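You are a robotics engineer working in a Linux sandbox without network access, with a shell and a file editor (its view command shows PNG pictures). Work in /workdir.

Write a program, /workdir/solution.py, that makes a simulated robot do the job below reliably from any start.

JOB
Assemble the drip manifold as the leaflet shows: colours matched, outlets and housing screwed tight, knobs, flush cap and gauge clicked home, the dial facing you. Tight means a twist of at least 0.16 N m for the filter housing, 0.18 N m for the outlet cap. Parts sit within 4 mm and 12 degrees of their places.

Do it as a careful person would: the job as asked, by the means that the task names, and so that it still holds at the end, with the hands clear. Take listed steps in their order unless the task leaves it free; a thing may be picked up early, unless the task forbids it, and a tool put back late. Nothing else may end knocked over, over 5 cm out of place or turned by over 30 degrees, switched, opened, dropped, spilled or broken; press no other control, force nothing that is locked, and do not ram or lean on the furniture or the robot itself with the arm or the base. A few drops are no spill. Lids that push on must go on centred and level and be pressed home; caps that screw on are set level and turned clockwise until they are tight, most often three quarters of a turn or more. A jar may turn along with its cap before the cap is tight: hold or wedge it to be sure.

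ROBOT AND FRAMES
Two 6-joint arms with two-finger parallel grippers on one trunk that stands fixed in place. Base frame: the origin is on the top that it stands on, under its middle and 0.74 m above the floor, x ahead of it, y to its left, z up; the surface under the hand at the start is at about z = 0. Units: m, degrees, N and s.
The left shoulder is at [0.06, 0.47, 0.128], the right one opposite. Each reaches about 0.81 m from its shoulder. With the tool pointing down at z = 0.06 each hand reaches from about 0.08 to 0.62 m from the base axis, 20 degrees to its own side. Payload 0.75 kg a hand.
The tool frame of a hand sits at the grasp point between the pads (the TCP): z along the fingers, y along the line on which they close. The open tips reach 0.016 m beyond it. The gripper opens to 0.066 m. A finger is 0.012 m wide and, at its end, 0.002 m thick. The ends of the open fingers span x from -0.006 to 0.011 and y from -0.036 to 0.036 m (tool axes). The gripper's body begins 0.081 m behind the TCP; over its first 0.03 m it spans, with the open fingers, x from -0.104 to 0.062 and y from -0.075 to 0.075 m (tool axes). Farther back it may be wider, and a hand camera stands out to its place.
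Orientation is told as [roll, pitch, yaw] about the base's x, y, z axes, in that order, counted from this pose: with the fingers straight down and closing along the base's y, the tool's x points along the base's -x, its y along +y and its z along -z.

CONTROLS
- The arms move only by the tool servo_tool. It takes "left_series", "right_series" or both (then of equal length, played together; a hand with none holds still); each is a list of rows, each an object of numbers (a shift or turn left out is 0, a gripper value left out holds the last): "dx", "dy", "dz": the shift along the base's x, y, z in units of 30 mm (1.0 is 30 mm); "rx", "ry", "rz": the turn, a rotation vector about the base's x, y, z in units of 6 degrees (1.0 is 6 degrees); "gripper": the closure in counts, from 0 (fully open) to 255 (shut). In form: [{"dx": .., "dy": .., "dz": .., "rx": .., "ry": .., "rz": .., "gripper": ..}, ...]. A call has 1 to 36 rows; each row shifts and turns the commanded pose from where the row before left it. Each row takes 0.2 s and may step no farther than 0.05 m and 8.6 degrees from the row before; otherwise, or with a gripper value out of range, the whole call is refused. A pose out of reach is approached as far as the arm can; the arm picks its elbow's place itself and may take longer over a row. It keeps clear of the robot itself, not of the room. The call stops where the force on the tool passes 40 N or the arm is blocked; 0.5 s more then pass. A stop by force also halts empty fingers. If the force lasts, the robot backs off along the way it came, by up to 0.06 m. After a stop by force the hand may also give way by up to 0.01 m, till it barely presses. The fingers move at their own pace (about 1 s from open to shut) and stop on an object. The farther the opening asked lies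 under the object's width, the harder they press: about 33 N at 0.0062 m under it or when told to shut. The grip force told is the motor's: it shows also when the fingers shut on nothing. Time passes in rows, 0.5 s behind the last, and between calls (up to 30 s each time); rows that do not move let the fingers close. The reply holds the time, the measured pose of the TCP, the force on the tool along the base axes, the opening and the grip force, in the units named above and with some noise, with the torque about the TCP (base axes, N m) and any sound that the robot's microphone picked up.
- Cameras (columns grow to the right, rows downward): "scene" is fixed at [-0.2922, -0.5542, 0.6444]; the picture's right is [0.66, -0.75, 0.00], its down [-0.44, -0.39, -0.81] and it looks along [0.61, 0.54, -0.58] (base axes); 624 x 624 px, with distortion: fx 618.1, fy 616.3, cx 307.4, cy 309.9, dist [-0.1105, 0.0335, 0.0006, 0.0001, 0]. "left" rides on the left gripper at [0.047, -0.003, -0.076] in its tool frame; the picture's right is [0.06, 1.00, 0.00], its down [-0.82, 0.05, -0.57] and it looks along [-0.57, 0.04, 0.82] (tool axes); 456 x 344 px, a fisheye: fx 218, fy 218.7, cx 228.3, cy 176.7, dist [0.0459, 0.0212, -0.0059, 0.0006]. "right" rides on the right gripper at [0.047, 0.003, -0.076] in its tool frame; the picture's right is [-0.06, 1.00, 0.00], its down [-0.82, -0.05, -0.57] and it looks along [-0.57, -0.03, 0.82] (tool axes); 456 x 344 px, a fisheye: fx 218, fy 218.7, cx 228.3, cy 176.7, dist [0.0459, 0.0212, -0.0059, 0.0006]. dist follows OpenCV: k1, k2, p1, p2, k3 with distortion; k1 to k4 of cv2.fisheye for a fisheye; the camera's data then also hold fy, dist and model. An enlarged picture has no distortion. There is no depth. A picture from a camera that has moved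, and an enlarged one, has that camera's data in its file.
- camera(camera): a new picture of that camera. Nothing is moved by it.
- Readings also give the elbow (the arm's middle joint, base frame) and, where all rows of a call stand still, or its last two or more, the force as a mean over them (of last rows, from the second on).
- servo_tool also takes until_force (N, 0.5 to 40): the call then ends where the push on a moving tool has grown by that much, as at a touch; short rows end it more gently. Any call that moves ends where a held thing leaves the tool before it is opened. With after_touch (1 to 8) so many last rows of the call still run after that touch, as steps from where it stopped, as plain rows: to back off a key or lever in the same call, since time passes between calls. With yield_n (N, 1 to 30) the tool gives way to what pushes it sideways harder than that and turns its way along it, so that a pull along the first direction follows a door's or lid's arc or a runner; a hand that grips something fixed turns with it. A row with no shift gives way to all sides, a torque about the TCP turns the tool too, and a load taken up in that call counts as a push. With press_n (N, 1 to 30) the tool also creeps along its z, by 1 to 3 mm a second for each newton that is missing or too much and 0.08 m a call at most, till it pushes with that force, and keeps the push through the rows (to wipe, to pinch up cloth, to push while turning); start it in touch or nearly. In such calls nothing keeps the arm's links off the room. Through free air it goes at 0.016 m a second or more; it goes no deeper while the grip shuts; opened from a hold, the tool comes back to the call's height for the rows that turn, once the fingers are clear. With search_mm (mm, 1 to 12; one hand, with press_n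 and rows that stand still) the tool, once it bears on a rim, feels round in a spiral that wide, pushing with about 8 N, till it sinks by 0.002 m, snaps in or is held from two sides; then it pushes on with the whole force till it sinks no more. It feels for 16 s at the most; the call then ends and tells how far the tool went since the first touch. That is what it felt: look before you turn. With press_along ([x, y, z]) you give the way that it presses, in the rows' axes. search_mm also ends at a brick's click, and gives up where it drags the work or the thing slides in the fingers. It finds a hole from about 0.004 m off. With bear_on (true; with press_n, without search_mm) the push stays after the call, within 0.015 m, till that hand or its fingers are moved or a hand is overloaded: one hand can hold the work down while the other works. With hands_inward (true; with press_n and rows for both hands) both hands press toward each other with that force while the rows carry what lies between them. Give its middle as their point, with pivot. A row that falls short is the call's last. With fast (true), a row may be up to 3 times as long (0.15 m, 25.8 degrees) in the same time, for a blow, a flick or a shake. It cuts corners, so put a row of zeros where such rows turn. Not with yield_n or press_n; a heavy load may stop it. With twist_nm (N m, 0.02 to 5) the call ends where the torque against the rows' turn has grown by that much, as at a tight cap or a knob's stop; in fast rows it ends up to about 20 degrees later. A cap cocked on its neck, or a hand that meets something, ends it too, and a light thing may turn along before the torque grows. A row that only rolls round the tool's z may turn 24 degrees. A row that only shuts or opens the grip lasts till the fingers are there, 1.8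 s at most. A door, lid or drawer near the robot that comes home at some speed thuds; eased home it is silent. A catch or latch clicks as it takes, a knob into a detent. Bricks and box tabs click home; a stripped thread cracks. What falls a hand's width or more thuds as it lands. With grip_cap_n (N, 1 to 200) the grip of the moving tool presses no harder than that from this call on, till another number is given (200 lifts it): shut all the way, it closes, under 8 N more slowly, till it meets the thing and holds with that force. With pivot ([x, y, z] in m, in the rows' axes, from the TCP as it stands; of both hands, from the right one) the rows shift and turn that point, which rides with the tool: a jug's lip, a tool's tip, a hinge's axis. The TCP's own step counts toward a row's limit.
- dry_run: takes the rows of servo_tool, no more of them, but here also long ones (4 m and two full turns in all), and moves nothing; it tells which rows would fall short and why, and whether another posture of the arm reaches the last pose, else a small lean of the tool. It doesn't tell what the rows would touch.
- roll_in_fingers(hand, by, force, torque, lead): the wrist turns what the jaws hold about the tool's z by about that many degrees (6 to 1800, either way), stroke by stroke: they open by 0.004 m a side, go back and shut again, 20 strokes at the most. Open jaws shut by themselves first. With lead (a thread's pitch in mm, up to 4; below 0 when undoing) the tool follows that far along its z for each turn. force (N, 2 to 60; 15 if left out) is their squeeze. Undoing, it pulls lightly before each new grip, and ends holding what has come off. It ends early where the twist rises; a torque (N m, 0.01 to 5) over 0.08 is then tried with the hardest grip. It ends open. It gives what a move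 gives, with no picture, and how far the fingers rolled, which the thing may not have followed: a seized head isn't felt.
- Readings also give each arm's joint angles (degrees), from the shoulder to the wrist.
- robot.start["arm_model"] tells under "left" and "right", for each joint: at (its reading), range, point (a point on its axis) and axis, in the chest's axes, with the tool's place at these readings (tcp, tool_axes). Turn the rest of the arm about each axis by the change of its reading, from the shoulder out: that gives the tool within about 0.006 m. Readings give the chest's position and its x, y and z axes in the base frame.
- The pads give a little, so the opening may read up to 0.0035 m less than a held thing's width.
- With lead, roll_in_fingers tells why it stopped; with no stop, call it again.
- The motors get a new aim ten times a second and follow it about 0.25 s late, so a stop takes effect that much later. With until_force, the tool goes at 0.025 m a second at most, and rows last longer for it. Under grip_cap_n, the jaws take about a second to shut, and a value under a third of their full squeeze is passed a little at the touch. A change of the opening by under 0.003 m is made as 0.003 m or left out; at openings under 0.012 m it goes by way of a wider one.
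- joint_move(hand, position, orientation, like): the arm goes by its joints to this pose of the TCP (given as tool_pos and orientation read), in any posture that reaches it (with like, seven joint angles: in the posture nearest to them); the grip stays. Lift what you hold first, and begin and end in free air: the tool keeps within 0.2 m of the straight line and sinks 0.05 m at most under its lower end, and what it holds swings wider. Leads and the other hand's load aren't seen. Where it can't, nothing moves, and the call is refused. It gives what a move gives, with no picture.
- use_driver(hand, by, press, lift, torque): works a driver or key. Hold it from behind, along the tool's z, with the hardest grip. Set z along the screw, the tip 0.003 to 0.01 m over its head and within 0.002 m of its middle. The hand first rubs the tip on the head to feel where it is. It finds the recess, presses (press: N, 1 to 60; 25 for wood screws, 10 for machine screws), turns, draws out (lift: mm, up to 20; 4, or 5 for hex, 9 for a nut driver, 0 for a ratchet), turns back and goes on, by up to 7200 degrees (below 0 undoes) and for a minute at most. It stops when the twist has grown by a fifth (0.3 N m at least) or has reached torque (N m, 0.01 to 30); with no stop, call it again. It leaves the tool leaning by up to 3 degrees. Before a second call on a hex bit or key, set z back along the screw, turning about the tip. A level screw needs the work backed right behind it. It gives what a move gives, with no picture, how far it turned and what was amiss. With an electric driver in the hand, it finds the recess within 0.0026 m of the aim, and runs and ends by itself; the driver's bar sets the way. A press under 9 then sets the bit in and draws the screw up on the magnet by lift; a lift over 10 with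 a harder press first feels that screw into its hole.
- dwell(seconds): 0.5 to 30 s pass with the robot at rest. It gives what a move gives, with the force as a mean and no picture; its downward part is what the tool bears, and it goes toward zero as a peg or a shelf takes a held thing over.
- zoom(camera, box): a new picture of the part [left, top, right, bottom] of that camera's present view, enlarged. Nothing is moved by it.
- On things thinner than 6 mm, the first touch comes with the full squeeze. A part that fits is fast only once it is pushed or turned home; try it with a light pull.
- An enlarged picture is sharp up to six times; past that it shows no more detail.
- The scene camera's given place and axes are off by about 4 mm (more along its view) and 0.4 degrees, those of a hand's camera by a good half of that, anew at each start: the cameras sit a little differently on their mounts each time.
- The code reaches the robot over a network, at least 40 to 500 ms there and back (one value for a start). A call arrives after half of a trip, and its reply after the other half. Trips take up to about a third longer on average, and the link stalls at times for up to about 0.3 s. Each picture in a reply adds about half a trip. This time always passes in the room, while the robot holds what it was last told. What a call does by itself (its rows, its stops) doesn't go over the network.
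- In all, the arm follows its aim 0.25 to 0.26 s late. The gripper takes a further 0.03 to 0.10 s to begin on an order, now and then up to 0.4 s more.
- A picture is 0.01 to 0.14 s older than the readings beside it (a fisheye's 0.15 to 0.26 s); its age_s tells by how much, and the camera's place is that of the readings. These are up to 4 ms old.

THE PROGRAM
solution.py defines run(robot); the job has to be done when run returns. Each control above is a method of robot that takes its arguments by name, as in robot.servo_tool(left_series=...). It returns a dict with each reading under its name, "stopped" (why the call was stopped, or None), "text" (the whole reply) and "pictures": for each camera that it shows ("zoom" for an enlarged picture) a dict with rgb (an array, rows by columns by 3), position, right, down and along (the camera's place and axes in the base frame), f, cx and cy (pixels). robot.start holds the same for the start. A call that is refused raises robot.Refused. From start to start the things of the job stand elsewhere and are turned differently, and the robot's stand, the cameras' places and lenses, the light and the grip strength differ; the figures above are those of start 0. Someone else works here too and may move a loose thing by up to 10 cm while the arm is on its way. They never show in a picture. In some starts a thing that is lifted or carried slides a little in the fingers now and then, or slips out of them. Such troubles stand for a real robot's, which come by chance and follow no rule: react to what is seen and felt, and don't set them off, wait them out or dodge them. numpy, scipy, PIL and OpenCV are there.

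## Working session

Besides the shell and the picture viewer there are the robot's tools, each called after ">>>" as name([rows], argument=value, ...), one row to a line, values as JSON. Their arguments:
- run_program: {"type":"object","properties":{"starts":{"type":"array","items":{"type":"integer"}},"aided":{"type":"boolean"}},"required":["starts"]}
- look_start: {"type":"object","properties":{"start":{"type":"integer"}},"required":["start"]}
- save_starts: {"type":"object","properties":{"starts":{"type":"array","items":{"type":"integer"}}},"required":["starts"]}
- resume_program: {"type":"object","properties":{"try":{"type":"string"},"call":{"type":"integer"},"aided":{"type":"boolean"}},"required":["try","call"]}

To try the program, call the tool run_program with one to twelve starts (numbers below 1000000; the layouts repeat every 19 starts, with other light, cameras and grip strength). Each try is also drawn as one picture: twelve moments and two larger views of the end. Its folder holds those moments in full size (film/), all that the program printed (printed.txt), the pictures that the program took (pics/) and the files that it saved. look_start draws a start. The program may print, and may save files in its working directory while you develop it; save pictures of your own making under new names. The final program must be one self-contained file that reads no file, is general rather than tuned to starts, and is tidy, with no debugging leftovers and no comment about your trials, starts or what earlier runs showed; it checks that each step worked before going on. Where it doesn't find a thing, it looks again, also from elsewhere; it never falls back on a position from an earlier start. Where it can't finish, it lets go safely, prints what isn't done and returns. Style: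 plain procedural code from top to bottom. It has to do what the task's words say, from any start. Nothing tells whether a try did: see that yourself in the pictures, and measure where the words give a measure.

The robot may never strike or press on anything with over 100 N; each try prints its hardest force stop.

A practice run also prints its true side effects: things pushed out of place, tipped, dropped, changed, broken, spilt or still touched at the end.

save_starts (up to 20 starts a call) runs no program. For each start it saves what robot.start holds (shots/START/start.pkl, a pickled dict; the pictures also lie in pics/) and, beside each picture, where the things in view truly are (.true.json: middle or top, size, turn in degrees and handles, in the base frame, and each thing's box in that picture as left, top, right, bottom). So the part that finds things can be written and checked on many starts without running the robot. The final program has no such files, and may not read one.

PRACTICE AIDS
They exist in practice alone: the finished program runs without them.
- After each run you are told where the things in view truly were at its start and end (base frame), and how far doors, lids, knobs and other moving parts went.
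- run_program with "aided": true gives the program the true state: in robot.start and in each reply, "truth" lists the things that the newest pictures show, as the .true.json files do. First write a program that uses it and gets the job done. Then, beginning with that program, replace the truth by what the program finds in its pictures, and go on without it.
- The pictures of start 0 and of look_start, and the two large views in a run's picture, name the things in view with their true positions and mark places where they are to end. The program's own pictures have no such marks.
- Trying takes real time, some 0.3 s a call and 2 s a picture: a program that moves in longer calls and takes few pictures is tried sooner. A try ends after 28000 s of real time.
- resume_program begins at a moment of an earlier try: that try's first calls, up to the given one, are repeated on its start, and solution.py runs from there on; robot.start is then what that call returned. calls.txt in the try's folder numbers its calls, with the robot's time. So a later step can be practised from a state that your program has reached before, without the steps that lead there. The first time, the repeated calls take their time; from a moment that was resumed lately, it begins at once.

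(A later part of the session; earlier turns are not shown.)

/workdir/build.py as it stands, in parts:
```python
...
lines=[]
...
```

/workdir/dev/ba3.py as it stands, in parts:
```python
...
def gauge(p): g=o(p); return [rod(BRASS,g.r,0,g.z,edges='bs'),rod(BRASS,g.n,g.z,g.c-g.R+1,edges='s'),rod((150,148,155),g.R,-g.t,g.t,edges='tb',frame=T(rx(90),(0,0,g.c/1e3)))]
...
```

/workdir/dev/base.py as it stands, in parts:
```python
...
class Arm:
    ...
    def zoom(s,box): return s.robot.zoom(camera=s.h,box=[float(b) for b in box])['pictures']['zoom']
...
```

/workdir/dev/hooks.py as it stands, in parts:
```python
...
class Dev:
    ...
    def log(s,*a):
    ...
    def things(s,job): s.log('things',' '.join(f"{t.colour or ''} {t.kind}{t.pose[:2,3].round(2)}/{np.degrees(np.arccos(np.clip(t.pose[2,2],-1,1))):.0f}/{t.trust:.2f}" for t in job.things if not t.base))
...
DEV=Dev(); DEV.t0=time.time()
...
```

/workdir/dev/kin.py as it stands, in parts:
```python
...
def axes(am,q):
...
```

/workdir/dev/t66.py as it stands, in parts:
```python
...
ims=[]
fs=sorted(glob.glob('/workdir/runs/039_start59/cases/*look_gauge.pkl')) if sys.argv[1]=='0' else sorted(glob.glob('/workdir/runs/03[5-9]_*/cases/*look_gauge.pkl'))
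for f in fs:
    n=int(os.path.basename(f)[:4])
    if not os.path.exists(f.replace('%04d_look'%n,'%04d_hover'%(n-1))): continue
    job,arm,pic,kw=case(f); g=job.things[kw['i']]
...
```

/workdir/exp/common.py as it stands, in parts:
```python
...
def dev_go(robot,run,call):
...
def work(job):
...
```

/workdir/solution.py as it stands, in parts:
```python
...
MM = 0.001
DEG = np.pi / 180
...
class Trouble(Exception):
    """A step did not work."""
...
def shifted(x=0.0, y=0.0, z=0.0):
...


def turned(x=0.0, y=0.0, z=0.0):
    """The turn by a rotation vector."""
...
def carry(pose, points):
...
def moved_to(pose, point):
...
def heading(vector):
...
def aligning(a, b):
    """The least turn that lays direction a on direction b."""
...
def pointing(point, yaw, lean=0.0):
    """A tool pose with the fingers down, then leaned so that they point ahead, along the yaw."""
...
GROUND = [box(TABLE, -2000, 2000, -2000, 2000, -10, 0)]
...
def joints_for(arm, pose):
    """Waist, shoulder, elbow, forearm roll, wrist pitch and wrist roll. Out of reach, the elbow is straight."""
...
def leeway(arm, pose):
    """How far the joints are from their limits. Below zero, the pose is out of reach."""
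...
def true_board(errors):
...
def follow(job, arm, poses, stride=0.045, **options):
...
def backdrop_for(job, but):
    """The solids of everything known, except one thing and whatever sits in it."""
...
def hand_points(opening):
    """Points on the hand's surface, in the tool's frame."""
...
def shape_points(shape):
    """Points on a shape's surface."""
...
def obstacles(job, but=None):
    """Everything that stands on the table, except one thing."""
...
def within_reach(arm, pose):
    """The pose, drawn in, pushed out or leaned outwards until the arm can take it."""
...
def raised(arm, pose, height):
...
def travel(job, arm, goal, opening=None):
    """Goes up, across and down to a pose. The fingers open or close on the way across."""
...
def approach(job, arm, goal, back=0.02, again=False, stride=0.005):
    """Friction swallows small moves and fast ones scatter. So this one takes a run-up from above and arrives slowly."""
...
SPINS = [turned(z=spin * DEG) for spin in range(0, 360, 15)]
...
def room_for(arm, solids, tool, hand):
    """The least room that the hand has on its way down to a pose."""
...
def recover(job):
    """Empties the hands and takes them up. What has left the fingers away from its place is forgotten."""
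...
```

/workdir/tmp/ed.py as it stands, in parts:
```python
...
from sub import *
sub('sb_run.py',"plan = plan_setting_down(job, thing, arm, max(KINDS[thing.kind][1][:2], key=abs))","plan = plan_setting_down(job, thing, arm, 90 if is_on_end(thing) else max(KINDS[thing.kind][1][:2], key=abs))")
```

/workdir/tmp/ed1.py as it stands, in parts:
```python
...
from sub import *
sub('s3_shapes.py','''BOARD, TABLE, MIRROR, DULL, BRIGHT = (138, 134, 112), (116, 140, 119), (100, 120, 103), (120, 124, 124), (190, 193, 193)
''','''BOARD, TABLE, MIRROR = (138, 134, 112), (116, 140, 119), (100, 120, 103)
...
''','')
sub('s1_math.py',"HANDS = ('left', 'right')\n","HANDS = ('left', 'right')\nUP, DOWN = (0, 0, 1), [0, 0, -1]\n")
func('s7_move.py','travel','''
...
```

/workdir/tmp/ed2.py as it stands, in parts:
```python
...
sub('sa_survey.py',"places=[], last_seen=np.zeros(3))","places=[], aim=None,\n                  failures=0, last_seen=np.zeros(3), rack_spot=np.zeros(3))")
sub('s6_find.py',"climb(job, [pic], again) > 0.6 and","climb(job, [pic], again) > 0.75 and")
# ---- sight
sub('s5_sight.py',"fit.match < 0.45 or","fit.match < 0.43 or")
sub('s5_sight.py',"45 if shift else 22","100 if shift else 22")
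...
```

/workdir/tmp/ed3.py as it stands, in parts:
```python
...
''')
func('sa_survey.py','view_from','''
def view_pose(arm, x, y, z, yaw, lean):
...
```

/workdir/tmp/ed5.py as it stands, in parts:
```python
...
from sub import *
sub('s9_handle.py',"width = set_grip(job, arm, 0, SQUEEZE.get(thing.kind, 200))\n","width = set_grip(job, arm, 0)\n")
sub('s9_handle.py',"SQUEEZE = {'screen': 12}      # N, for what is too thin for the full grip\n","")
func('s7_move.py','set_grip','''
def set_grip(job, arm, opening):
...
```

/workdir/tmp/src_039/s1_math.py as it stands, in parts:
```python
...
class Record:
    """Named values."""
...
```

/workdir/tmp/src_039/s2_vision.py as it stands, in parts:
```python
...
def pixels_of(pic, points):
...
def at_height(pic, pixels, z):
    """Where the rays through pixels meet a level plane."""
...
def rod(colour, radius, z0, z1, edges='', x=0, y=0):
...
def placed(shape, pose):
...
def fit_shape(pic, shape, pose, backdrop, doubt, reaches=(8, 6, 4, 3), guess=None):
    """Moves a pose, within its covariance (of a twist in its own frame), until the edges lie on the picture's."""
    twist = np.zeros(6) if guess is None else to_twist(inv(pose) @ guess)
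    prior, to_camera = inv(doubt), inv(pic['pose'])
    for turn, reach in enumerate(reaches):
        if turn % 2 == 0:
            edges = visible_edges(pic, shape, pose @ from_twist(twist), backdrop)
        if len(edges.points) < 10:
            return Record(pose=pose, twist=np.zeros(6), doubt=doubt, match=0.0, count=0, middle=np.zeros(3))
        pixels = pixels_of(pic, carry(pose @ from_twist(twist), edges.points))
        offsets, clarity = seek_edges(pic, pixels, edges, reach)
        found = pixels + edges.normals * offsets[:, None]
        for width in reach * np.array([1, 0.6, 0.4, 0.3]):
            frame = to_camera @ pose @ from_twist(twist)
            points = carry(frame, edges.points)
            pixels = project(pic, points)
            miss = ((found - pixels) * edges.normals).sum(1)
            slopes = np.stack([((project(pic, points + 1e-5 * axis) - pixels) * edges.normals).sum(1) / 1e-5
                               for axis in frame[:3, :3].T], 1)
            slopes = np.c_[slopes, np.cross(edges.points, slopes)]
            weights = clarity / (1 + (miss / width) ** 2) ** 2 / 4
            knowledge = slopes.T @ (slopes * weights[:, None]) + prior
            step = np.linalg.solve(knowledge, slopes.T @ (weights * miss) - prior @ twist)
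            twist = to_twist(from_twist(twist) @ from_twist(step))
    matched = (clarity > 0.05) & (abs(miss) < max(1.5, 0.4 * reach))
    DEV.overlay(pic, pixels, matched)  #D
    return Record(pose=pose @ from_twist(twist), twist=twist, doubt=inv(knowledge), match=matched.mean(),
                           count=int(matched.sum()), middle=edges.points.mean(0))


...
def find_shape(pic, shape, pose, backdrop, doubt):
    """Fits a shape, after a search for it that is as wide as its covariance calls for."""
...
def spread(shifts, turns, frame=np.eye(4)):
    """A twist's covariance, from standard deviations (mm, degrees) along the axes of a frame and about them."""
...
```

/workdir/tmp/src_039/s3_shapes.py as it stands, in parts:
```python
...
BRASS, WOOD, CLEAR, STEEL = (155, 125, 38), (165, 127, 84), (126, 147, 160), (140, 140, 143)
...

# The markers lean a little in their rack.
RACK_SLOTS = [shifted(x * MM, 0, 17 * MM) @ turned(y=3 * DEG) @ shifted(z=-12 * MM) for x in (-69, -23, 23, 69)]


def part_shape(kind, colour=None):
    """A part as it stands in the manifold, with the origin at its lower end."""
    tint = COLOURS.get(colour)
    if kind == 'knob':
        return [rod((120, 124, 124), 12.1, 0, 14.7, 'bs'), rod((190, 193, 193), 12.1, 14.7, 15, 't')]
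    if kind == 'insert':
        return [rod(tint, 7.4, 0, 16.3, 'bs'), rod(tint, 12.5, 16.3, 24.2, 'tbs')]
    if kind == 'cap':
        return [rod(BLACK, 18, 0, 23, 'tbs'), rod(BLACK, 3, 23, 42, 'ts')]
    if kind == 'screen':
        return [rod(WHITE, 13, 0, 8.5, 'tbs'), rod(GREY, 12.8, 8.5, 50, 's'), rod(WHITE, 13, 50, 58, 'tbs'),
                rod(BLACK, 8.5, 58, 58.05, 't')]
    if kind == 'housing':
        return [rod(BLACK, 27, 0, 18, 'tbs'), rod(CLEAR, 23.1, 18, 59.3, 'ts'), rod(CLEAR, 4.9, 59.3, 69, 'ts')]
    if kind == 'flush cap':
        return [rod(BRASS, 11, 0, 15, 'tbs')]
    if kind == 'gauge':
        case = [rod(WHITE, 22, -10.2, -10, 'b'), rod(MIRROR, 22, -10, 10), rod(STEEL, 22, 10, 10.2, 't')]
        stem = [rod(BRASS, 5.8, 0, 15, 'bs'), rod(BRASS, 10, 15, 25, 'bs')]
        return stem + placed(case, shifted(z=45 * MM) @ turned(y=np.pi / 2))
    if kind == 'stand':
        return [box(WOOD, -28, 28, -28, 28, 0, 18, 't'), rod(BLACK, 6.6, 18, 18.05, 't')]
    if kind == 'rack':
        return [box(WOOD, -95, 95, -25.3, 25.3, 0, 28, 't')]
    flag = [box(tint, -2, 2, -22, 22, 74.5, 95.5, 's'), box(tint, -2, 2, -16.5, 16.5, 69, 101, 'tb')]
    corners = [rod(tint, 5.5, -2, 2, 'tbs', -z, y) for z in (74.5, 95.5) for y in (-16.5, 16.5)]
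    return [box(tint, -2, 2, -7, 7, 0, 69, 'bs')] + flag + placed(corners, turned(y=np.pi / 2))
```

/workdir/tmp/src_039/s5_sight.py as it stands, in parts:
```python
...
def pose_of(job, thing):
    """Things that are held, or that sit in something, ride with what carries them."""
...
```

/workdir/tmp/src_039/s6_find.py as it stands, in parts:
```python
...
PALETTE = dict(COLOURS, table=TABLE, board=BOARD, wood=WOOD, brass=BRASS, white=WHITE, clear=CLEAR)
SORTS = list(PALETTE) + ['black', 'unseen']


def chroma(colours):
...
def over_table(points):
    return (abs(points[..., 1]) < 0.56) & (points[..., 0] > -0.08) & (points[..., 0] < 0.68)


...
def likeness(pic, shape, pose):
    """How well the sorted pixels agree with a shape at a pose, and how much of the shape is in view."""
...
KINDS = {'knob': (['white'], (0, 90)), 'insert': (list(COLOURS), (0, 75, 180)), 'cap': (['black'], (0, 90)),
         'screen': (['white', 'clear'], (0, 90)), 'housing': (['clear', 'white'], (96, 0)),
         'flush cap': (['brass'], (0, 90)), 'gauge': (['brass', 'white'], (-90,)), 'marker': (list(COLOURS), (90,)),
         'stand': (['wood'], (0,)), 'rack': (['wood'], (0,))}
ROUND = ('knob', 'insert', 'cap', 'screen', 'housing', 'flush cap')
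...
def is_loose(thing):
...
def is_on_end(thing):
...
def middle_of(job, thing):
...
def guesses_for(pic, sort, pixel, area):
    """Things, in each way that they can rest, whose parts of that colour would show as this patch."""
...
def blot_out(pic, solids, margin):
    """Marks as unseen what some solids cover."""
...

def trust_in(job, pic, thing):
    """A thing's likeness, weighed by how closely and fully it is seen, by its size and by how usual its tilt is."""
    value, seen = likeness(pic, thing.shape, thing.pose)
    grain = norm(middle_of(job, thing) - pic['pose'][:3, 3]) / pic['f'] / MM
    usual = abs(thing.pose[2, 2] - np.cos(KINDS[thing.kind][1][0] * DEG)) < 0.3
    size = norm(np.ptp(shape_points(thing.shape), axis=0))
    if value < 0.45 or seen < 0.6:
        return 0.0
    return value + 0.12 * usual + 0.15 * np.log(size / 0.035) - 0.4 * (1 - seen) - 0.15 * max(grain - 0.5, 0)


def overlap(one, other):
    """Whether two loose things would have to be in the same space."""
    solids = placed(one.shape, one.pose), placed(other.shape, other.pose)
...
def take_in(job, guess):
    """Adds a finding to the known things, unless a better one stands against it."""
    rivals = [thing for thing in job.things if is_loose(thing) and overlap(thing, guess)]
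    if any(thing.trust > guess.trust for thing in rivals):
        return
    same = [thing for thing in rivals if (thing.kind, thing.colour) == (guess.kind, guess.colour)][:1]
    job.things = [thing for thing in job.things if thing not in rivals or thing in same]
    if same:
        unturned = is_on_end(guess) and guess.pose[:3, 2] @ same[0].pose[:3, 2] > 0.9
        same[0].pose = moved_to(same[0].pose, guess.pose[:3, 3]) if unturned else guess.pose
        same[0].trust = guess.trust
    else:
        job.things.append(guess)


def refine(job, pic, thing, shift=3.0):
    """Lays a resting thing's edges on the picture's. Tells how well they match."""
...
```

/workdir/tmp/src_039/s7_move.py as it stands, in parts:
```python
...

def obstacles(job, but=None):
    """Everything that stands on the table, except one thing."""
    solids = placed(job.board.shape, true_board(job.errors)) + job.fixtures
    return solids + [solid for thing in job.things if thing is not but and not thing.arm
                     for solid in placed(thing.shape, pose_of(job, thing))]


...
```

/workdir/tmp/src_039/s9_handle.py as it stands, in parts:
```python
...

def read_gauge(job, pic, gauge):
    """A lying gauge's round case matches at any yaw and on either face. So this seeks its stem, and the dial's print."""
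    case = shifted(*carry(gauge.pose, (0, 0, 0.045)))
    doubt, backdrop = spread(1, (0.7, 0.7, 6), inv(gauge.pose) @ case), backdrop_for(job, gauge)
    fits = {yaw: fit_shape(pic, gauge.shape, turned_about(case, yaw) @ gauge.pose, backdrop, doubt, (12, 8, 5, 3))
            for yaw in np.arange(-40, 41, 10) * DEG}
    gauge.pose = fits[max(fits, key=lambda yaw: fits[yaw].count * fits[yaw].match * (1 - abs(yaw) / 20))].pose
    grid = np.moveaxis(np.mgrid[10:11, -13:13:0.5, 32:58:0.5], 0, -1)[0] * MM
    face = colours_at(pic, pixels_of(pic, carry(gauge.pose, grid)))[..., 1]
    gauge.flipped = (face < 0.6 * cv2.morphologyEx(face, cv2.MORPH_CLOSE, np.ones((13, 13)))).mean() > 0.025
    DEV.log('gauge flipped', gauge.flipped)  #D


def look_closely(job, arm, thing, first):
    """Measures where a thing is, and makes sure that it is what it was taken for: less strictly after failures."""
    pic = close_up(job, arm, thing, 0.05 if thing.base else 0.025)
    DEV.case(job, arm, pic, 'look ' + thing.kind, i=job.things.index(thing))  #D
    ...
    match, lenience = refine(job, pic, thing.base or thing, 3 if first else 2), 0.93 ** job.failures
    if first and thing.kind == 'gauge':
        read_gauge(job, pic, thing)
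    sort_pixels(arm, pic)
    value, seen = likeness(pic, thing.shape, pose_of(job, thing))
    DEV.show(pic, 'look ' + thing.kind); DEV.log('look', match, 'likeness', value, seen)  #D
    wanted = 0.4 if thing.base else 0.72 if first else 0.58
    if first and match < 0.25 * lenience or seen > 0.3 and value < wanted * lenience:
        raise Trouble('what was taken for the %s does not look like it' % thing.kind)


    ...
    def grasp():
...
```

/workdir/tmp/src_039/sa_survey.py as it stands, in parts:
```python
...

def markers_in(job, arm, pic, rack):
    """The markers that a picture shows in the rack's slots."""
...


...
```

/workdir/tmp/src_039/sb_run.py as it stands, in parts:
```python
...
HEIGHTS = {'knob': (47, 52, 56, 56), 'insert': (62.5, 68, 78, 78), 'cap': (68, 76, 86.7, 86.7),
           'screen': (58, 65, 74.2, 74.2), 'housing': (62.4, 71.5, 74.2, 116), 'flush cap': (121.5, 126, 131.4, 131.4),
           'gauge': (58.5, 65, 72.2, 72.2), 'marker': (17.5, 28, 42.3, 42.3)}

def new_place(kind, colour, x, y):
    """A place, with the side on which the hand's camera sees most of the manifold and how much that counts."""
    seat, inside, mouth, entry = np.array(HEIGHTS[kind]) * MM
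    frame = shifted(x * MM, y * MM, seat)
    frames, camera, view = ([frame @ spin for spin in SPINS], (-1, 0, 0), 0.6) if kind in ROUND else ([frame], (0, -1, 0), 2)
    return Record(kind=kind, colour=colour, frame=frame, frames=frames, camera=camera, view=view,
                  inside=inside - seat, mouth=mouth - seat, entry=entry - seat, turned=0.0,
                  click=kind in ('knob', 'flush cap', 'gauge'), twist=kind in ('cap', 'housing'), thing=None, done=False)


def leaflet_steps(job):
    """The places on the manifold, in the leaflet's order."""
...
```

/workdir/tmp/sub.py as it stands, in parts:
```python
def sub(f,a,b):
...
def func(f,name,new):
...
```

View /workdir/tmp/m.png

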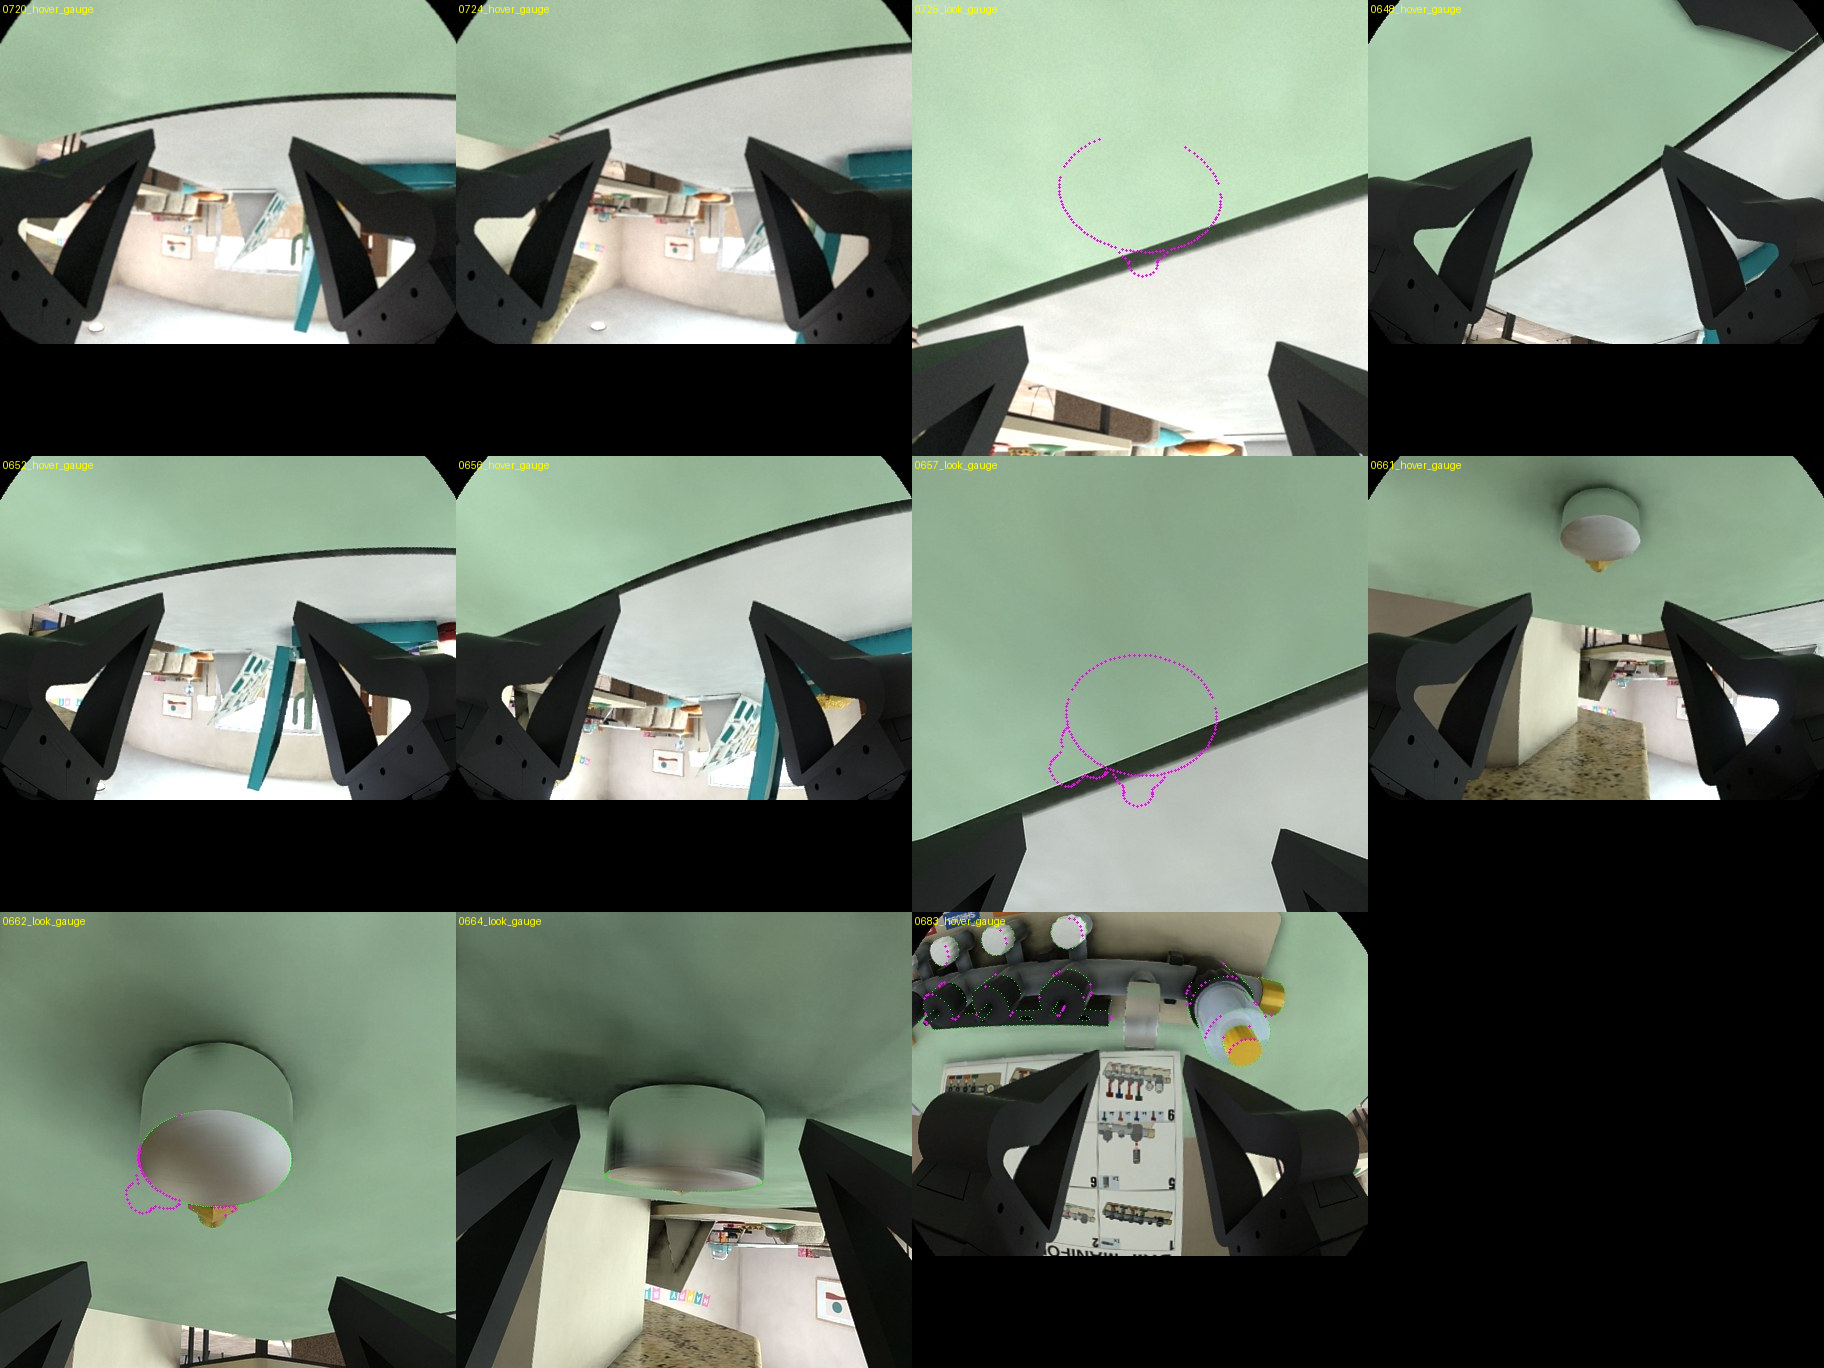

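```bash
cd /workdir; cat tmp/sub.py; python - <<'EOF'
import sys; sys.path.insert(0,'/workdir/tmp')
from sub import *
sub('s6_find.py','''        unturned = is_on_end(guess) and guess.pose[:3, 2] @ same[0].pose[:3, 2] > 0.9
        same[0].pose = moved_to(same[0].pose, guess.pose[:3, 3]) if unturned else guess.pose
        same[0].trust = guess.trust
''','''        axes = same[0].pose[:3, 2], guess.pose[:3, 2]
        if guess.kind in ROUND and axes[0] @ axes[1] > 0.9:      # its spin doesn't show, so it is kept as it was
            guess.pose = moved_to(aligning(*axes) @ same[0].pose, guess.pose[:3, 3])
        same[0].pose, same[0].trust = guess.pose, guess.trust
''')
func('s6_find.py','trust_in','''def trust_in(job, pic, thing):
    """A thing's likeness, weighed by how well it is seen, by its size and by how usual its tilt and its place are."""
    value, seen = likeness(pic, thing.shape, thing.pose)
    if value < 0.45 or seen < 0.6:
        return 0.0
    middle = middle_of(job, thing)
    grain = norm(middle - pic['pose'][:3, 3]) / pic['f'] / MM
    usual = abs(thing.pose[2, 2] - np.cos(KINDS[thing.kind][1][0] * DEG)) < 0.3
    at_edge = abs(middle[1]) > TABLE_SIDE - 0.05
    size = norm(np.ptp(shape_points(thing.shape), axis=0))
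    return (value + 0.12 * usual - 0.25 * at_edge + 0.15 * np.log(size / 0.035) - 0.4 * (1 - seen)
            - 0.15 * max(grain - 0.5, 0))
''')
sub('s6_find.py',"(abs(points[..., 1]) < 0.56)","(abs(points[..., 1]) < TABLE_SIDE)")
sub('s6_find.py',"SORTS = list(PALETTE) + ['black', 'unseen']\n","SORTS = list(PALETTE) + ['black', 'unseen']\nTABLE_SIDE = 0.56\n")
sub('s9_handle.py','''def read_gauge(job, pic, gauge):
    """A lying gauge's round case matches at any yaw and on either face. So this seeks its stem, and the dial's print."""
    case = shifted(*carry(gauge.pose, (0, 0, 0.045)))
''','''def seen_on_rim(job, pic, gauge):
    """A gauge that has fallen may stand on its rim. If so, tells the pose of its case, with x along the axis."""
    shape = gauge.shape[:2] + placed([rod(STEEL, 22, -10, 10, 'tbs')], CASE)
    case = shifted(*at_height(pic, pixels_of(pic, (gauge.pose @ CASE)[:3, 3]), 0.022))
    poses = [moved_to(spin @ turned(x=68.4 * DEG) @ CASE, case[:3, 3]) @ inv(CASE) for spin in SPINS]
    fit = max((find_shape(pic, shape, pose, backdrop_for(job, gauge), spread((6, 6, 1), (1, 1, 6), inv(pose) @ case))
               for pose in poses), key=lambda fit: fit.count * fit.match)
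    DEV.log('on rim?', fit.match, fit.count)  #D
    return moved_to(turned(z=heading(fit.pose[:, 0])), (fit.pose @ CASE)[:3, 3]) if fit.match > 0.45 else None


def tip_over(job, arm, gauge, case):
    """Pushes against the top of a gauge's case with one open finger, towards the side that has more room."""
    def merit(push):
        room = min(room_for(arm, obstacles(job, gauge), tool, hand_points(0.066)) for tool in push)
        return min(leeway(arm, tool) for tool in push) > 0, room - abs(joints_for(arm, push[0])[5]) / 1000

    start, end = max(([case @ turned(z=side * DEG) @ pointing((x, 0, 0.026), yaw * DEG) for x in (0.016, 0.05)]
                      for side, yaw in product((0, 180), (90, -90))), key=merit)
    travel(job, arm, raised(arm, start, 0.03), 0.066)
    approach(job, arm, within_reach(arm, start))
    follow(job, arm, [within_reach(arm, end)], 0.005)


def read_gauge(job, pic, gauge):
    """A lying gauge's round case matches at any yaw and on either face. So this seeks its stem and the dial's print."""
    case = shifted(*(gauge.pose @ CASE)[:3, 3])
''')
sub('s9_handle.py','''    if first and thing.kind == 'gauge':
        read_gauge(job, pic, thing)
''','''    if first and thing.kind == 'gauge':
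        case = seen_on_rim(job, pic, thing) if match < 0.4 else None
        if case is not None:
            tip_over(job, arm, thing, case)
            raise Trouble('the gauge stood on its rim')
        read_gauge(job, pic, thing)
''')
sub('s3_shapes.py' if 'def part_shape' in open('/workdir/src/s3_shapes.py').read() else 's2_vision.py',"        return stem + placed(case, shifted(z=45 * MM) @ turned(y=np.pi / 2))","        return stem + placed(case, CASE)")
sub('s3_shapes.py',"# The markers lean a little in their rack.\n","# The gauge's case sits crosswise on its stem. The markers lean a little in their rack.\nCASE = shifted(z=45 * MM) @ turned(y=np.pi / 2)\n")
EOF
cat > exp/e15.py <<'EOF'
def run(robot):
    job=dev_go(robot,39,693); recover(job); work(job)
EOF
python build.py dev solution.py exp/common.py exp/e15.py; cd dev; cat > t67.py <<'EOF'
from off import *
for f in sorted(glob.glob('/workdir/runs/039_start59/cases/*look_gauge.pkl')):
    n=int(os.path.basename(f)[:4])
    if not os.path.exists(f.replace('%04d_look'%n,'%04d_hover'%(n-1))): continue
    job,arm,pic,kw=case(f); g=job.things[kw['i']]
    m=refine(job,pic,g,3); c=seen_on_rim(job,pic,g)
    print(n,round(m,2),None if c is None else (c[:3,3]/MM,round(heading(c[:,0])/DEG)))
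EOF
python t67.py
```

```text
def sub(f,a,b):
    f='/workdir/src/'+f if '/' not in f else f
    s=open(f).read(); assert s.count(a)>=1,(f,a); open(f,'w').write(s.replace(a,b,1))
def func(f,name,new):
    import re
    f='/workdir/src/'+f if '/' not in f else f
    s=open(f).read(); m=re.search(r'^def '+name+r'\(.*?(?=^\S|\Z)',s,re.S|re.M); assert m,name
    m=re.compile(r'^def '+name+r'\(.*?\n(?=\S|\Z)',re.S|re.M).search(s)
    open(f,'w').write(s[:m.start()]+(new.strip('\n')+'\n\n\n' if new else '')+s[m.end():])
689 0.93 None
702 0.02 (array([240.55, 101.16,  21.15]), 122)
727 0.09 (array([242.32, 101.57,  23.37]), 122)
762 0.08 (array([242.63, 101.09,  23.43]), 122)
851 0.11 (array([242.89, 102.32,  22.38]), 123)
870 0.25 (array([243.83, 104.14,  22.19]), 122)
894 0.08 (array([240.95, 104.7 ,  21.32]), -91)
917 0.08 None
```

>>> resume_program(try="039_start59", call=693)

```text
start 59: the program ran to its end; ended at 1676 s after 167 calls; force stops 0; side effects: none; picture: runs/040_start59/film.png
truly, at the start (base frame, m): drip manifold middle [0.434, -0.014, 0.039], turned -90.0 degrees; filter screen middle [0.309, -0.065, 0.029], turned -157.0 degrees; flow insert middle [0.287, -0.128, 0.013], turned -168.0 degrees; line marker middle [0.361, -0.35, 0.056], turned -96.0 degrees; flow insert middle [0.324, 0.037, 0.013], turned 118.0 degrees; line marker middle [0.453, -0.36, 0.056], turned -96.0 degrees; flow insert middle [0.128, -0.27, 0.013], turned 140.0 degrees; line marker middle [0.315, -0.345, 0.056], turned -96.0 degrees; flow insert middle [0.205, 0.251, 0.013], turned 134.0 degrees; line marker middle [0.407, -0.355, 0.056], turned -96.0 degrees; filter housing middle [0.509, 0.29, 0.025], turned 113.0 degrees; flush cap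 middle [0.105, 0.323, 0.008], turned -23.0 degrees; pressure gauge middle [0.217, 0.107, 0.01], turned 139.0 degrees; outlet cap middle [0.248, 0.358, 0.021], turned 163.0 degrees; valve knob middle [0.413, -0.479, 0.008], turned 91.0 degrees; outlet cap middle [0.124, 0.194, 0.021], turned -140.0 degrees
truly, at the end (base frame, m): drip manifold middle [0.438, -0.006, 0.039], turned -92.0 degrees; filter screen middle [0.455, 0.14, 0.087], turned -100.0 degrees; line marker middle [0.491, 0.014, 0.068], turned -92.0 degrees; line marker middle [0.489, -0.05, 0.068], turned -93.0 degrees; line marker middle [0.486, -0.115, 0.068], turned -93.0 degrees; line marker middle [0.484, -0.178, 0.068], turned -93.0 degrees; filter housing middle [0.456, 0.139, 0.097], turned 88.0 degrees; flush cap middle [0.456, 0.139, 0.129], turned 50.0 degrees; pressure gauge middle [0.453, 0.075, 0.092], turned -93.0 degrees; outlet cap middle [0.45, 0.015, 0.089], turned -84.0 degrees; valve knob middle [0.4, -0.111, 0.054], turned 102.0 degrees; outlet cap middle [0.442, -0.176, 0.089], turned 108.0 degrees; valve knob middle [0.403, -0.047, 0.054], turned -104.0 degrees; outlet cap middle [0.448, -0.049, 0.089], turned 115.0 degrees; valve knob middle [0.397, -0.175, 0.054], turned 50.0 degrees; outlet cap middle [0.445, -0.113, 0.089], turned 1.0 degrees
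the gauge stood on its rim; trying again
```

```bash
cd /workdir; sed -n 1,45p runs/040_start59/dev.txt | cut -c1-200
```

```text
#695 CHECKPOINT STEP 15 gauge t 1584 cpu 1
#697 board left match 0.92 35 surprise 0.39 move [-0.05 -0.53  0.11] [-0.03 -0.01 -0.03]
#697 things  rack[ 0.39 -0.35]/0/1.70  stand[0.27 0.2 ]/0/1.03  gauge[0.2  0.08]/90/0.80
#697 TAKE None gauge left [0.2  0.08 0.01] cost 24.04 tilts 45.00 45.00 room 9.91 t 1404.80
#700 on rim? 0.53 74
#703 TROUBLE the gauge stood on its rim
#703 CHECKPOINT trouble t 1604 cpu 5
#707 board left match 0.92 56 surprise 0.21 move [-0.03 -0.07 -0.19] [ 0.01  0.01 -0.  ]
#707 things  rack[ 0.39 -0.35]/0/1.70  stand[0.27 0.2 ]/0/1.03  gauge[0.19 0.08]/90/0.30  gauge[0.19 0.1 ]/90/1.05
#707 TAKE None gauge left [0.19 0.1  0.01] cost 2.59 tilts 0.00 0.00 room 12.00 t 1432.30
#709 gone gauge [0.19 0.08 0.01]
#710 gauge flipped False
#710 look 0.89 likeness 1.00 1.00
#710 miss [  0.81   1.56 -63.24] [-0.   -0.2   4.99]
#712 look 0.90 likeness 0.96 1.00
#712 miss [-0.    1.32  1.81] [-0.71 -0.03 -0.04]
#713 shut t 1447.90 F [ 1.13 -3.48  6.77] T [0.3  0.16 0.07] open 42.50 33.00
#715 in hand [-0.55  0.72 -3.08  0.23 -0.13 -0.06] match 0.88 106
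#717 in hand [-0.52  0.85 -3.07  0.3  -0.14  0.03] match 0.88 107
#719 down [-1.88  1.34 -0.77] t 1456.70 F [-3.2  7.8 14.1] T [-0.3   0.08  0.07] open 42.50 32.70
#722 TAKE None gauge left [0.14 0.14 0.01] cost 24.13 tilts 45.00 45.00 room 9.91 t 1460.20
#725 gauge flipped False
#725 look 0.96 likeness 0.98 1.00
#725 miss [ -2.61  -6.29 -57.12] [-1.18  0.79 -0.68]
#727 look 0.99 likeness 0.79 1.00
#727 miss [ 3.09 -0.75 -1.77] [-0.35 -0.21 -0.32]
#729 look 0.99 likeness 0.79 1.00
#729 miss [-0.9   0.84 -1.44] [-0.21  0.13  0.38]
#730 shut t 1474.50 F [-0.43  2.13 12.15] T [-0.13  0.    0.05] open 42.50 32.80
#732 in hand [ 0.83  0.02  0.24 -0.27 -0.17 -0.2 ] match 0.54 26
#733 CHECKPOINT over gauge t 1661 cpu 11
#734 board left match 0.76 351 surprise 1.42 move [ 0.3  -1.26  0.77] [-0.08 -0.03  0.1 ]
#736 board left match 0.69 275 surprise 1.74 move [-0.47  0.54  0.03] [ 0.    0.02 -0.02]
#736 slid? 0.34 [0.35 0.3  0.28 0.22 0.  ] [22. 21. 21. 20.  0.]
#736 in hand [ 0.35 -0.03 -0.14 -0.27 -0.36 -0.2 ] match 0.34 22
#736 line up [ 0.06 -0.16  5.34]
#737 dip [-0.79 -0.76 13.08] aim 11.04 t 1488.80 F [0.2 1.  6. ] T [ 0.08  0.04 -0.08] open 42.50 32.30
#738 dip [-1.36 -1.26 12.52] aim 7.04 t 1489.80 F [-6.1  4.9  8.7] T [-0.05  0.15 -0.01] open 42.50 32.40
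#739 scribbled [-2.22 -0.02  2.85] t 1497.10 F [-7.1  1.2  0.4] T [ 0.   -0.28  0.25] open 42.50 32.50
#739 sunk [-2.22 -0.02  2.85] t 1497.10 F [-7.1  1.2  0.4] T [ 0.   -0.28  0.25] open 42.50 32.50
#742 board left match 0.65 390 surprise 0.41 move [0.01 0.04 0.11] [ 0.03 -0.02 -0.02]
#742 check 0.20 15 [-0.02  0.    5.25 -0.   -0.86 -0.55]
#743 TAKE None gauge left [0.45 0.08 0.06] cost 12.41 tilts 7.50 7.50 room 12.00 t 1501.70
#745 board left match 0.80 430 surprise 0.41 move [ 0.13  0.04 -0.24] [0.01 0.   0.02]
#746 board left match 0.74 380 surprise 2.86 move [0.4  0.39 0.48] [-0.   -0.13  0.03]
```

View /workdir/runs/040_start59/film.png

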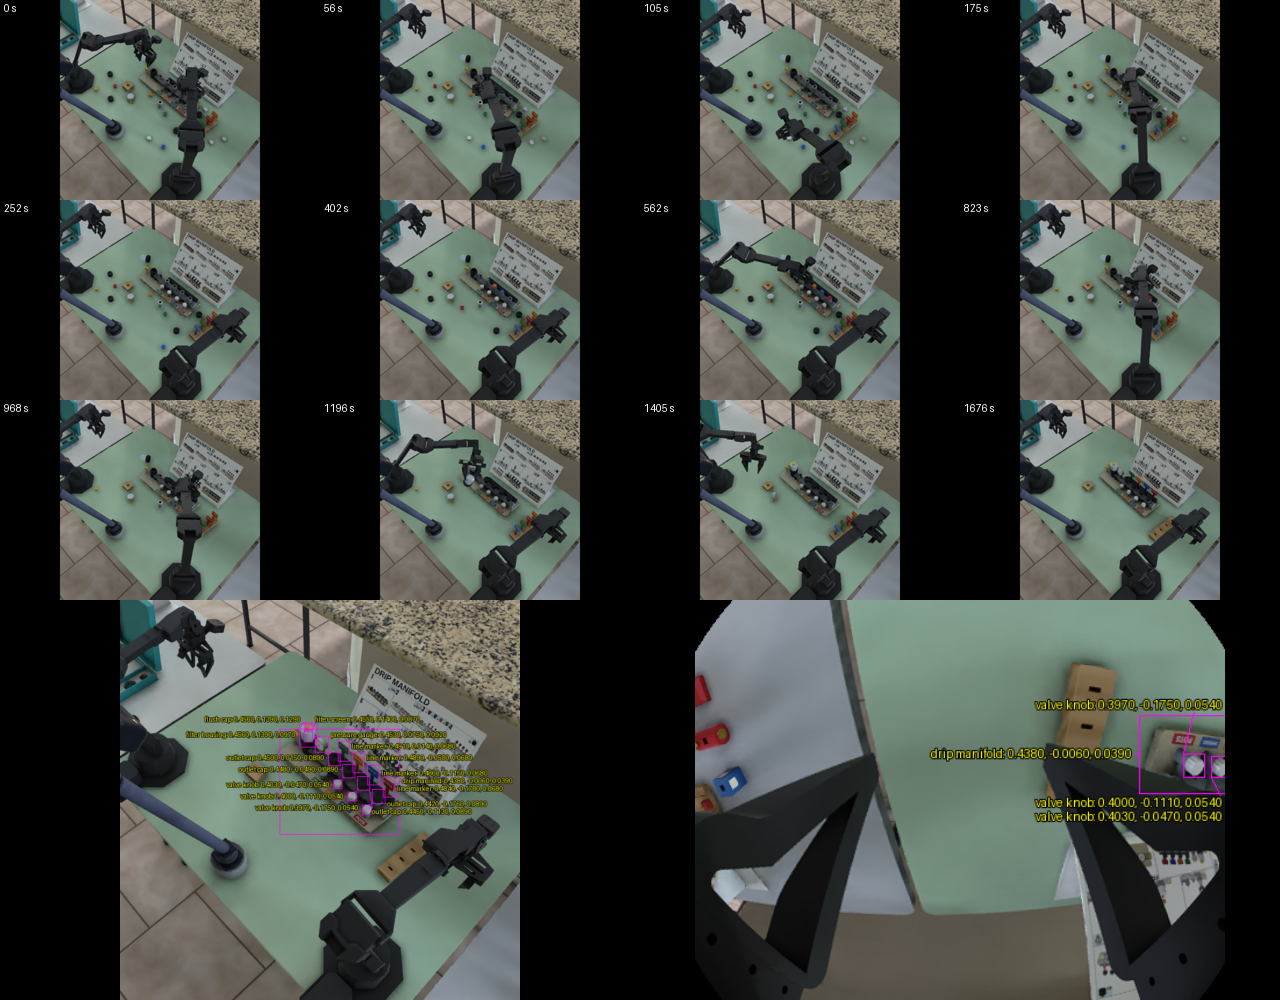

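```bash
cd /workdir; grep -h TROUBLE runs/03[3-9]_*/dev.txt | sed 's/^#[0-9]* //' | cut -c1-70 | sort | uniq -c | sort -rn | head -50; grep -l "left the fingers" runs/0*/dev.txt | while read f; do echo $f $(grep "left the fingers" $f | cut -c1-60); done; python build.py final tmp/final.py; wc tmp/final.py; awk 'length>120{print FILENAME": "FNR": "length}' tmp/final.py; python -m pyflakes tmp/final.py 2>&1 | head; python -m pycodestyle --max-line-length=120 tmp/final.py 2>&1 | head -20
```

```text
     69 TROUBLE the knob cannot be taken as planned
     30 TROUBLE there is no way to take the housing
     18 TROUBLE no screen is to be seen
     14 TROUBLE the gauge is not where it was
     13 TROUBLE the cap would not go in
     12 TROUBLE there is no way to take the screen
     12 TROUBLE the fingers did not get hold of the cap
     11 TROUBLE no housing is to be seen
     10 TROUBLE what was taken for the gauge does not look like it
      8 TROUBLE no marker is to be seen
      7 TROUBLE the markers in the rack could not be told apart
      7 TROUBLE the left hand met something: stopped in row 9 (left hand): the
      6 TROUBLE what was taken for the knob does not look like it
      5 TROUBLE the marker is not home
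      4 TROUBLE the fingers did not get hold of the screen
      4 TROUBLE the fingers did not get hold of the marker
      4 TROUBLE the cap cannot be taken as planned
      3 TROUBLE what was taken for the insert does not look like it
      3 TROUBLE the marker would not go in
      3 TROUBLE the marker is not where it was
      3 TROUBLE the left hand met something: stopped in row 7 (left hand): the
      3 TROUBLE the left hand cannot get there
      3 TROUBLE the housing is not where it was
      3 TROUBLE the gauge cannot be taken as planned
      3 TROUBLE the fingers did not get hold of the gauge
      2 TROUBLE what was taken for the marker does not look like it
      2 TROUBLE what was taken for the cap does not look like it
      2 TROUBLE the screen is not home
      2 TROUBLE the right hand met something: stopped in row 9 (right hand): t
      2 TROUBLE the right hand cannot get there
      2 TROUBLE the left hand met something: stopped in row 8 (left hand): the
      2 TROUBLE the knob is not where it was
      2 TROUBLE the knob is not home
      2 TROUBLE the hand cannot get at the housing
      2 TROUBLE the gauge left the fingers
      2 TROUBLE the gauge is not home
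      2 TROUBLE the fingers did not get hold of the knob
      1 TROUBLE the right hand met something: stopped in row 8 (right hand): t
      1 TROUBLE the right hand met something: stopped in row 7 (right hand): t
      1 TROUBLE the right hand met something: stopped in row 6 (right hand): t
      1 TROUBLE the manifold is not where it was
      1 TROUBLE the left hand met something: stopped in row 5 (left hand): the
      1 TROUBLE the left hand met something: stopped in row 11 (left hand): th
      1 TROUBLE the left arm was stopped on its way: stopped in row 5 (left ha
      1 TROUBLE the left arm was stopped on its way: stopped in row 4 (left ha
      1 TROUBLE the left arm was stopped on its way: stopped in row 3 (left ha
      1 TROUBLE the hand cannot get at the gauge
      1 TROUBLE the gauge would not go in
      1 TROUBLE the gauge cannot be brought over its place
      1 TROUBLE the fingers did not get hold of the flush cap
runs/032_start4/dev.txt #567 TROUBLE the housing left the fingers
runs/033_start31/dev.txt #718 TROUBLE the gauge left the fingers
runs/038_start51/dev.txt #340 TROUBLE the cap left the fingers
runs/039_start59/dev.txt #693 TROUBLE the gauge left the fingers
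  2092  13355 102579 tmp/final.py
tmp/final.py: 642: 121
tmp/final.py: 872: 121
tmp/final.py: 884: 124
tmp/final.py: 1427: 121
tmp/final.py: 1687: 122
tmp/final.py: 1712: 125
tmp/final.py: 1867: 125
tmp/final.py: 1870: 121
python3.13: No module named pyflakes
python3.13: No module named pycodestyle
```

```bash
cd /workdir; awk 'length>120{print FNR": "$0}' tmp/final.py; python - <<'EOF'
import ast,re
src=open('/workdir/tmp/final.py').read(); t=ast.parse(src)
names=[n.name for n in t.body if isinstance(n,(ast.FunctionDef,ast.ClassDef))]
for n in t.body:
    if isinstance(n,ast.Assign):
        names+=[x.id for tg in n.targets for x in ast.walk(tg) if isinstance(x,ast.Name)]
    if isinstance(n,(ast.Import,ast.ImportFrom)): names+=[a.asname or a.name for a in n.names]
print([n for n in names if len(re.findall(r'\b'+n+r'\b',src))<2])
for f in ast.walk(t):
    if isinstance(f,ast.FunctionDef):
        loads={x.id for x in ast.walk(f) if isinstance(x,ast.Name) and isinstance(x.ctx,ast.Load)}
        st={x.id for x in ast.walk(f) if isinstance(x,ast.Name) and isinstance(x.ctx,ast.Store)}|{a.arg for a in f.args.args}
        if st-loads-{'_'}: print(f.name,st-loads-{'_'})
EOF
```

```text
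642:         pic = dict(job.robot.zoom(camera=arm.hand, box=np.r_[centre - half, centre + half].tolist())['pictures']['zoom'])
872:     seated = [solid for thing in job.things if not is_loose(thing) for solid in placed(thing.shape, pose_of(job, thing))]
884:             guesses = [(likeness(pic, guess.shape, guess.pose)[0], guess) for guess in guesses_for(pic, sort, centre, area)]
1427:         if attempt == 4 or attempt == 0 and room_for(arm, obstacles(job, thing), grasp(), hand_points(plan.opening)) < 0:
1687: BOARD_VIEWS = [(0.33, 0.03, 0.22, 0, 0), (0.38, 0.12, 0.19, -90, 0), (0.32, 0.1, 0.18, -45, 25), (0.36, 0.1, 0.19, 50, 0)]
1712:         shares = np.array([cv2.blur(cv2.remap(mask, u, v, cv2.INTER_NEAREST), (13, 5)) for mask in masks.transpose(2, 0, 1)])
1867:     frames, camera, view = ([frame @ spin for spin in SPINS], (-1, 0, 0), 0.6) if kind in ROUND else ([frame], (0, -1, 0), 2)
1870:                   click=kind in ('knob', 'flush cap', 'gauge'), twist=kind in ('cap', 'housing'), thing=None, done=False)
['wrap']
markers_in {'job'}
```

```bash
cd /workdir; python - <<'EOF'
import sys; sys.path.insert(0,'/workdir/tmp')
from sub import *
func('s1_math.py','wrap','')
sub('s2_vision.py','''                           count=int(matched.sum())''','''                  count=int(matched.sum())''')
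sub('s5_sight.py','''        pic = dict(job.robot.zoom(camera=arm.hand, box=np.r_[centre - half, centre + half].tolist())['pictures']['zoom'])
''','''        corners = np.r_[centre - half, centre + half].tolist()
        pic = dict(job.robot.zoom(camera=arm.hand, box=corners)['pictures']['zoom'])
''')
sub('s6_find.py','''    seated = [solid for thing in job.things if not is_loose(thing) for solid in placed(thing.shape, pose_of(job, thing))]
    blot_out(pic, placed(job.board.shape, true_board(job.errors)) + job.fixtures + seated, 4)
''','''    blot_out(pic, job.fixtures + solids_of(job, [job.board] + [thing for thing in job.things if not is_loose(thing)]), 4)
'''.replace("    blot_out(pic, job.fixtures + solids_of(job, [job.board] + [thing for thing in job.things if not is_loose(thing)]), 4)\n","    seated = [thing for thing in job.things if not is_loose(thing)]\n    blot_out(pic, job.fixtures + solids_of(job, [job.board] + seated), 4)\n"))
func('s5_sight.py','backdrop_for','''def solids_of(job, things):
    return [solid for thing in things for solid in placed(thing.shape, pose_of(job, thing))]


def backdrop_for(job, but):
    """The solids of everything known, except one thing and whatever sits in it."""
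    return GROUND + solids_of(job, [thing for thing in job.things + [job.board] if but not in (thing, thing.base)])
''')
func('s7_move.py','obstacles','''def obstacles(job, but=None):
    """Everything that stands on the table, except one thing."""
    standing = [thing for thing in job.things if thing is not but and not thing.arm]
    return job.fixtures + solids_of(job, [job.board] + standing)
''')
sub('s6_find.py','''            guesses = [(likeness(pic, guess.shape, guess.pose)[0], guess) for guess in guesses_for(pic, sort, centre, area)]
''','''            guesses = [(likeness(pic, guess.shape, guess.pose)[0], guess)
                       for guess in guesses_for(pic, sort, centre, area)]
''')
sub('s9_handle.py','''        if attempt == 4 or attempt == 0 and room_for(arm, obstacles(job, thing), grasp(), hand_points(plan.opening)) < 0:
''','''        blocked = attempt == 0 and room_for(arm, obstacles(job, thing), grasp(), hand_points(plan.opening)) < 0
        if blocked or attempt == 4:
''')
sub('sa_survey.py','''(0.32, 0.1, 0.18, -45, 25), (0.36, 0.1, 0.19, 50, 0)]''','''(0.32, 0.1, 0.18, -45, 25),
               (0.36, 0.1, 0.19, 50, 0)]''')
sub('sa_survey.py','''        shares = np.array([cv2.blur(cv2.remap(mask, u, v, cv2.INTER_NEAREST), (13, 5)) for mask in masks.transpose(2, 0, 1)])
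''','''        shares = np.array([cv2.blur(cv2.remap(mask, u, v, cv2.INTER_NEAREST), (13, 5))
                           for mask in masks.transpose(2, 0, 1)])
''')
sub('sa_survey.py','def markers_in(job, arm, pic, rack)','def markers_in(arm, pic, rack)')
sub('sa_survey.py','markers_in(job, arm, pic, rack)','markers_in(arm, pic, rack)')
func('sb_run.py','new_place','''def new_place(kind, colour, x, y):
    """A place, with the side on which the hand's camera sees most of the manifold and how much that counts."""
    seat, inside, mouth, entry = np.array(HEIGHTS[kind]) * MM
    frame = shifted(x * MM, y * MM, seat)
    frames = [frame @ spin for spin in SPINS] if kind in ROUND else [frame]
    camera, view = ((-1, 0, 0), 0.6) if kind in ROUND else ((0, -1, 0), 2)
    return Record(kind=kind, colour=colour, frame=frame, frames=frames, camera=camera, view=view,
                  inside=inside - seat, mouth=mouth - seat, entry=entry - seat,
                  click=kind in ('knob', 'flush cap', 'gauge'), twist=kind in ('cap', 'housing'),
                  thing=None, turned=0.0, done=False)
''')
EOF
grep -n "wrap(" src/* dev/off.py dev/t58.py exp/common.py; python build.py final tmp/final.py;  awk 'length>120{print FNR": "$0}' tmp/final.py; python build.py dev solution.py exp/common.py; cd dev; python t67.py | head -3; cp -r ../src ../tmp/src_041
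```

```text
689 0.93 None
702 0.02 (array([240.55, 101.16,  21.15]), 122)
727 0.09 (array([242.32, 101.57,  23.37]), 122)
```

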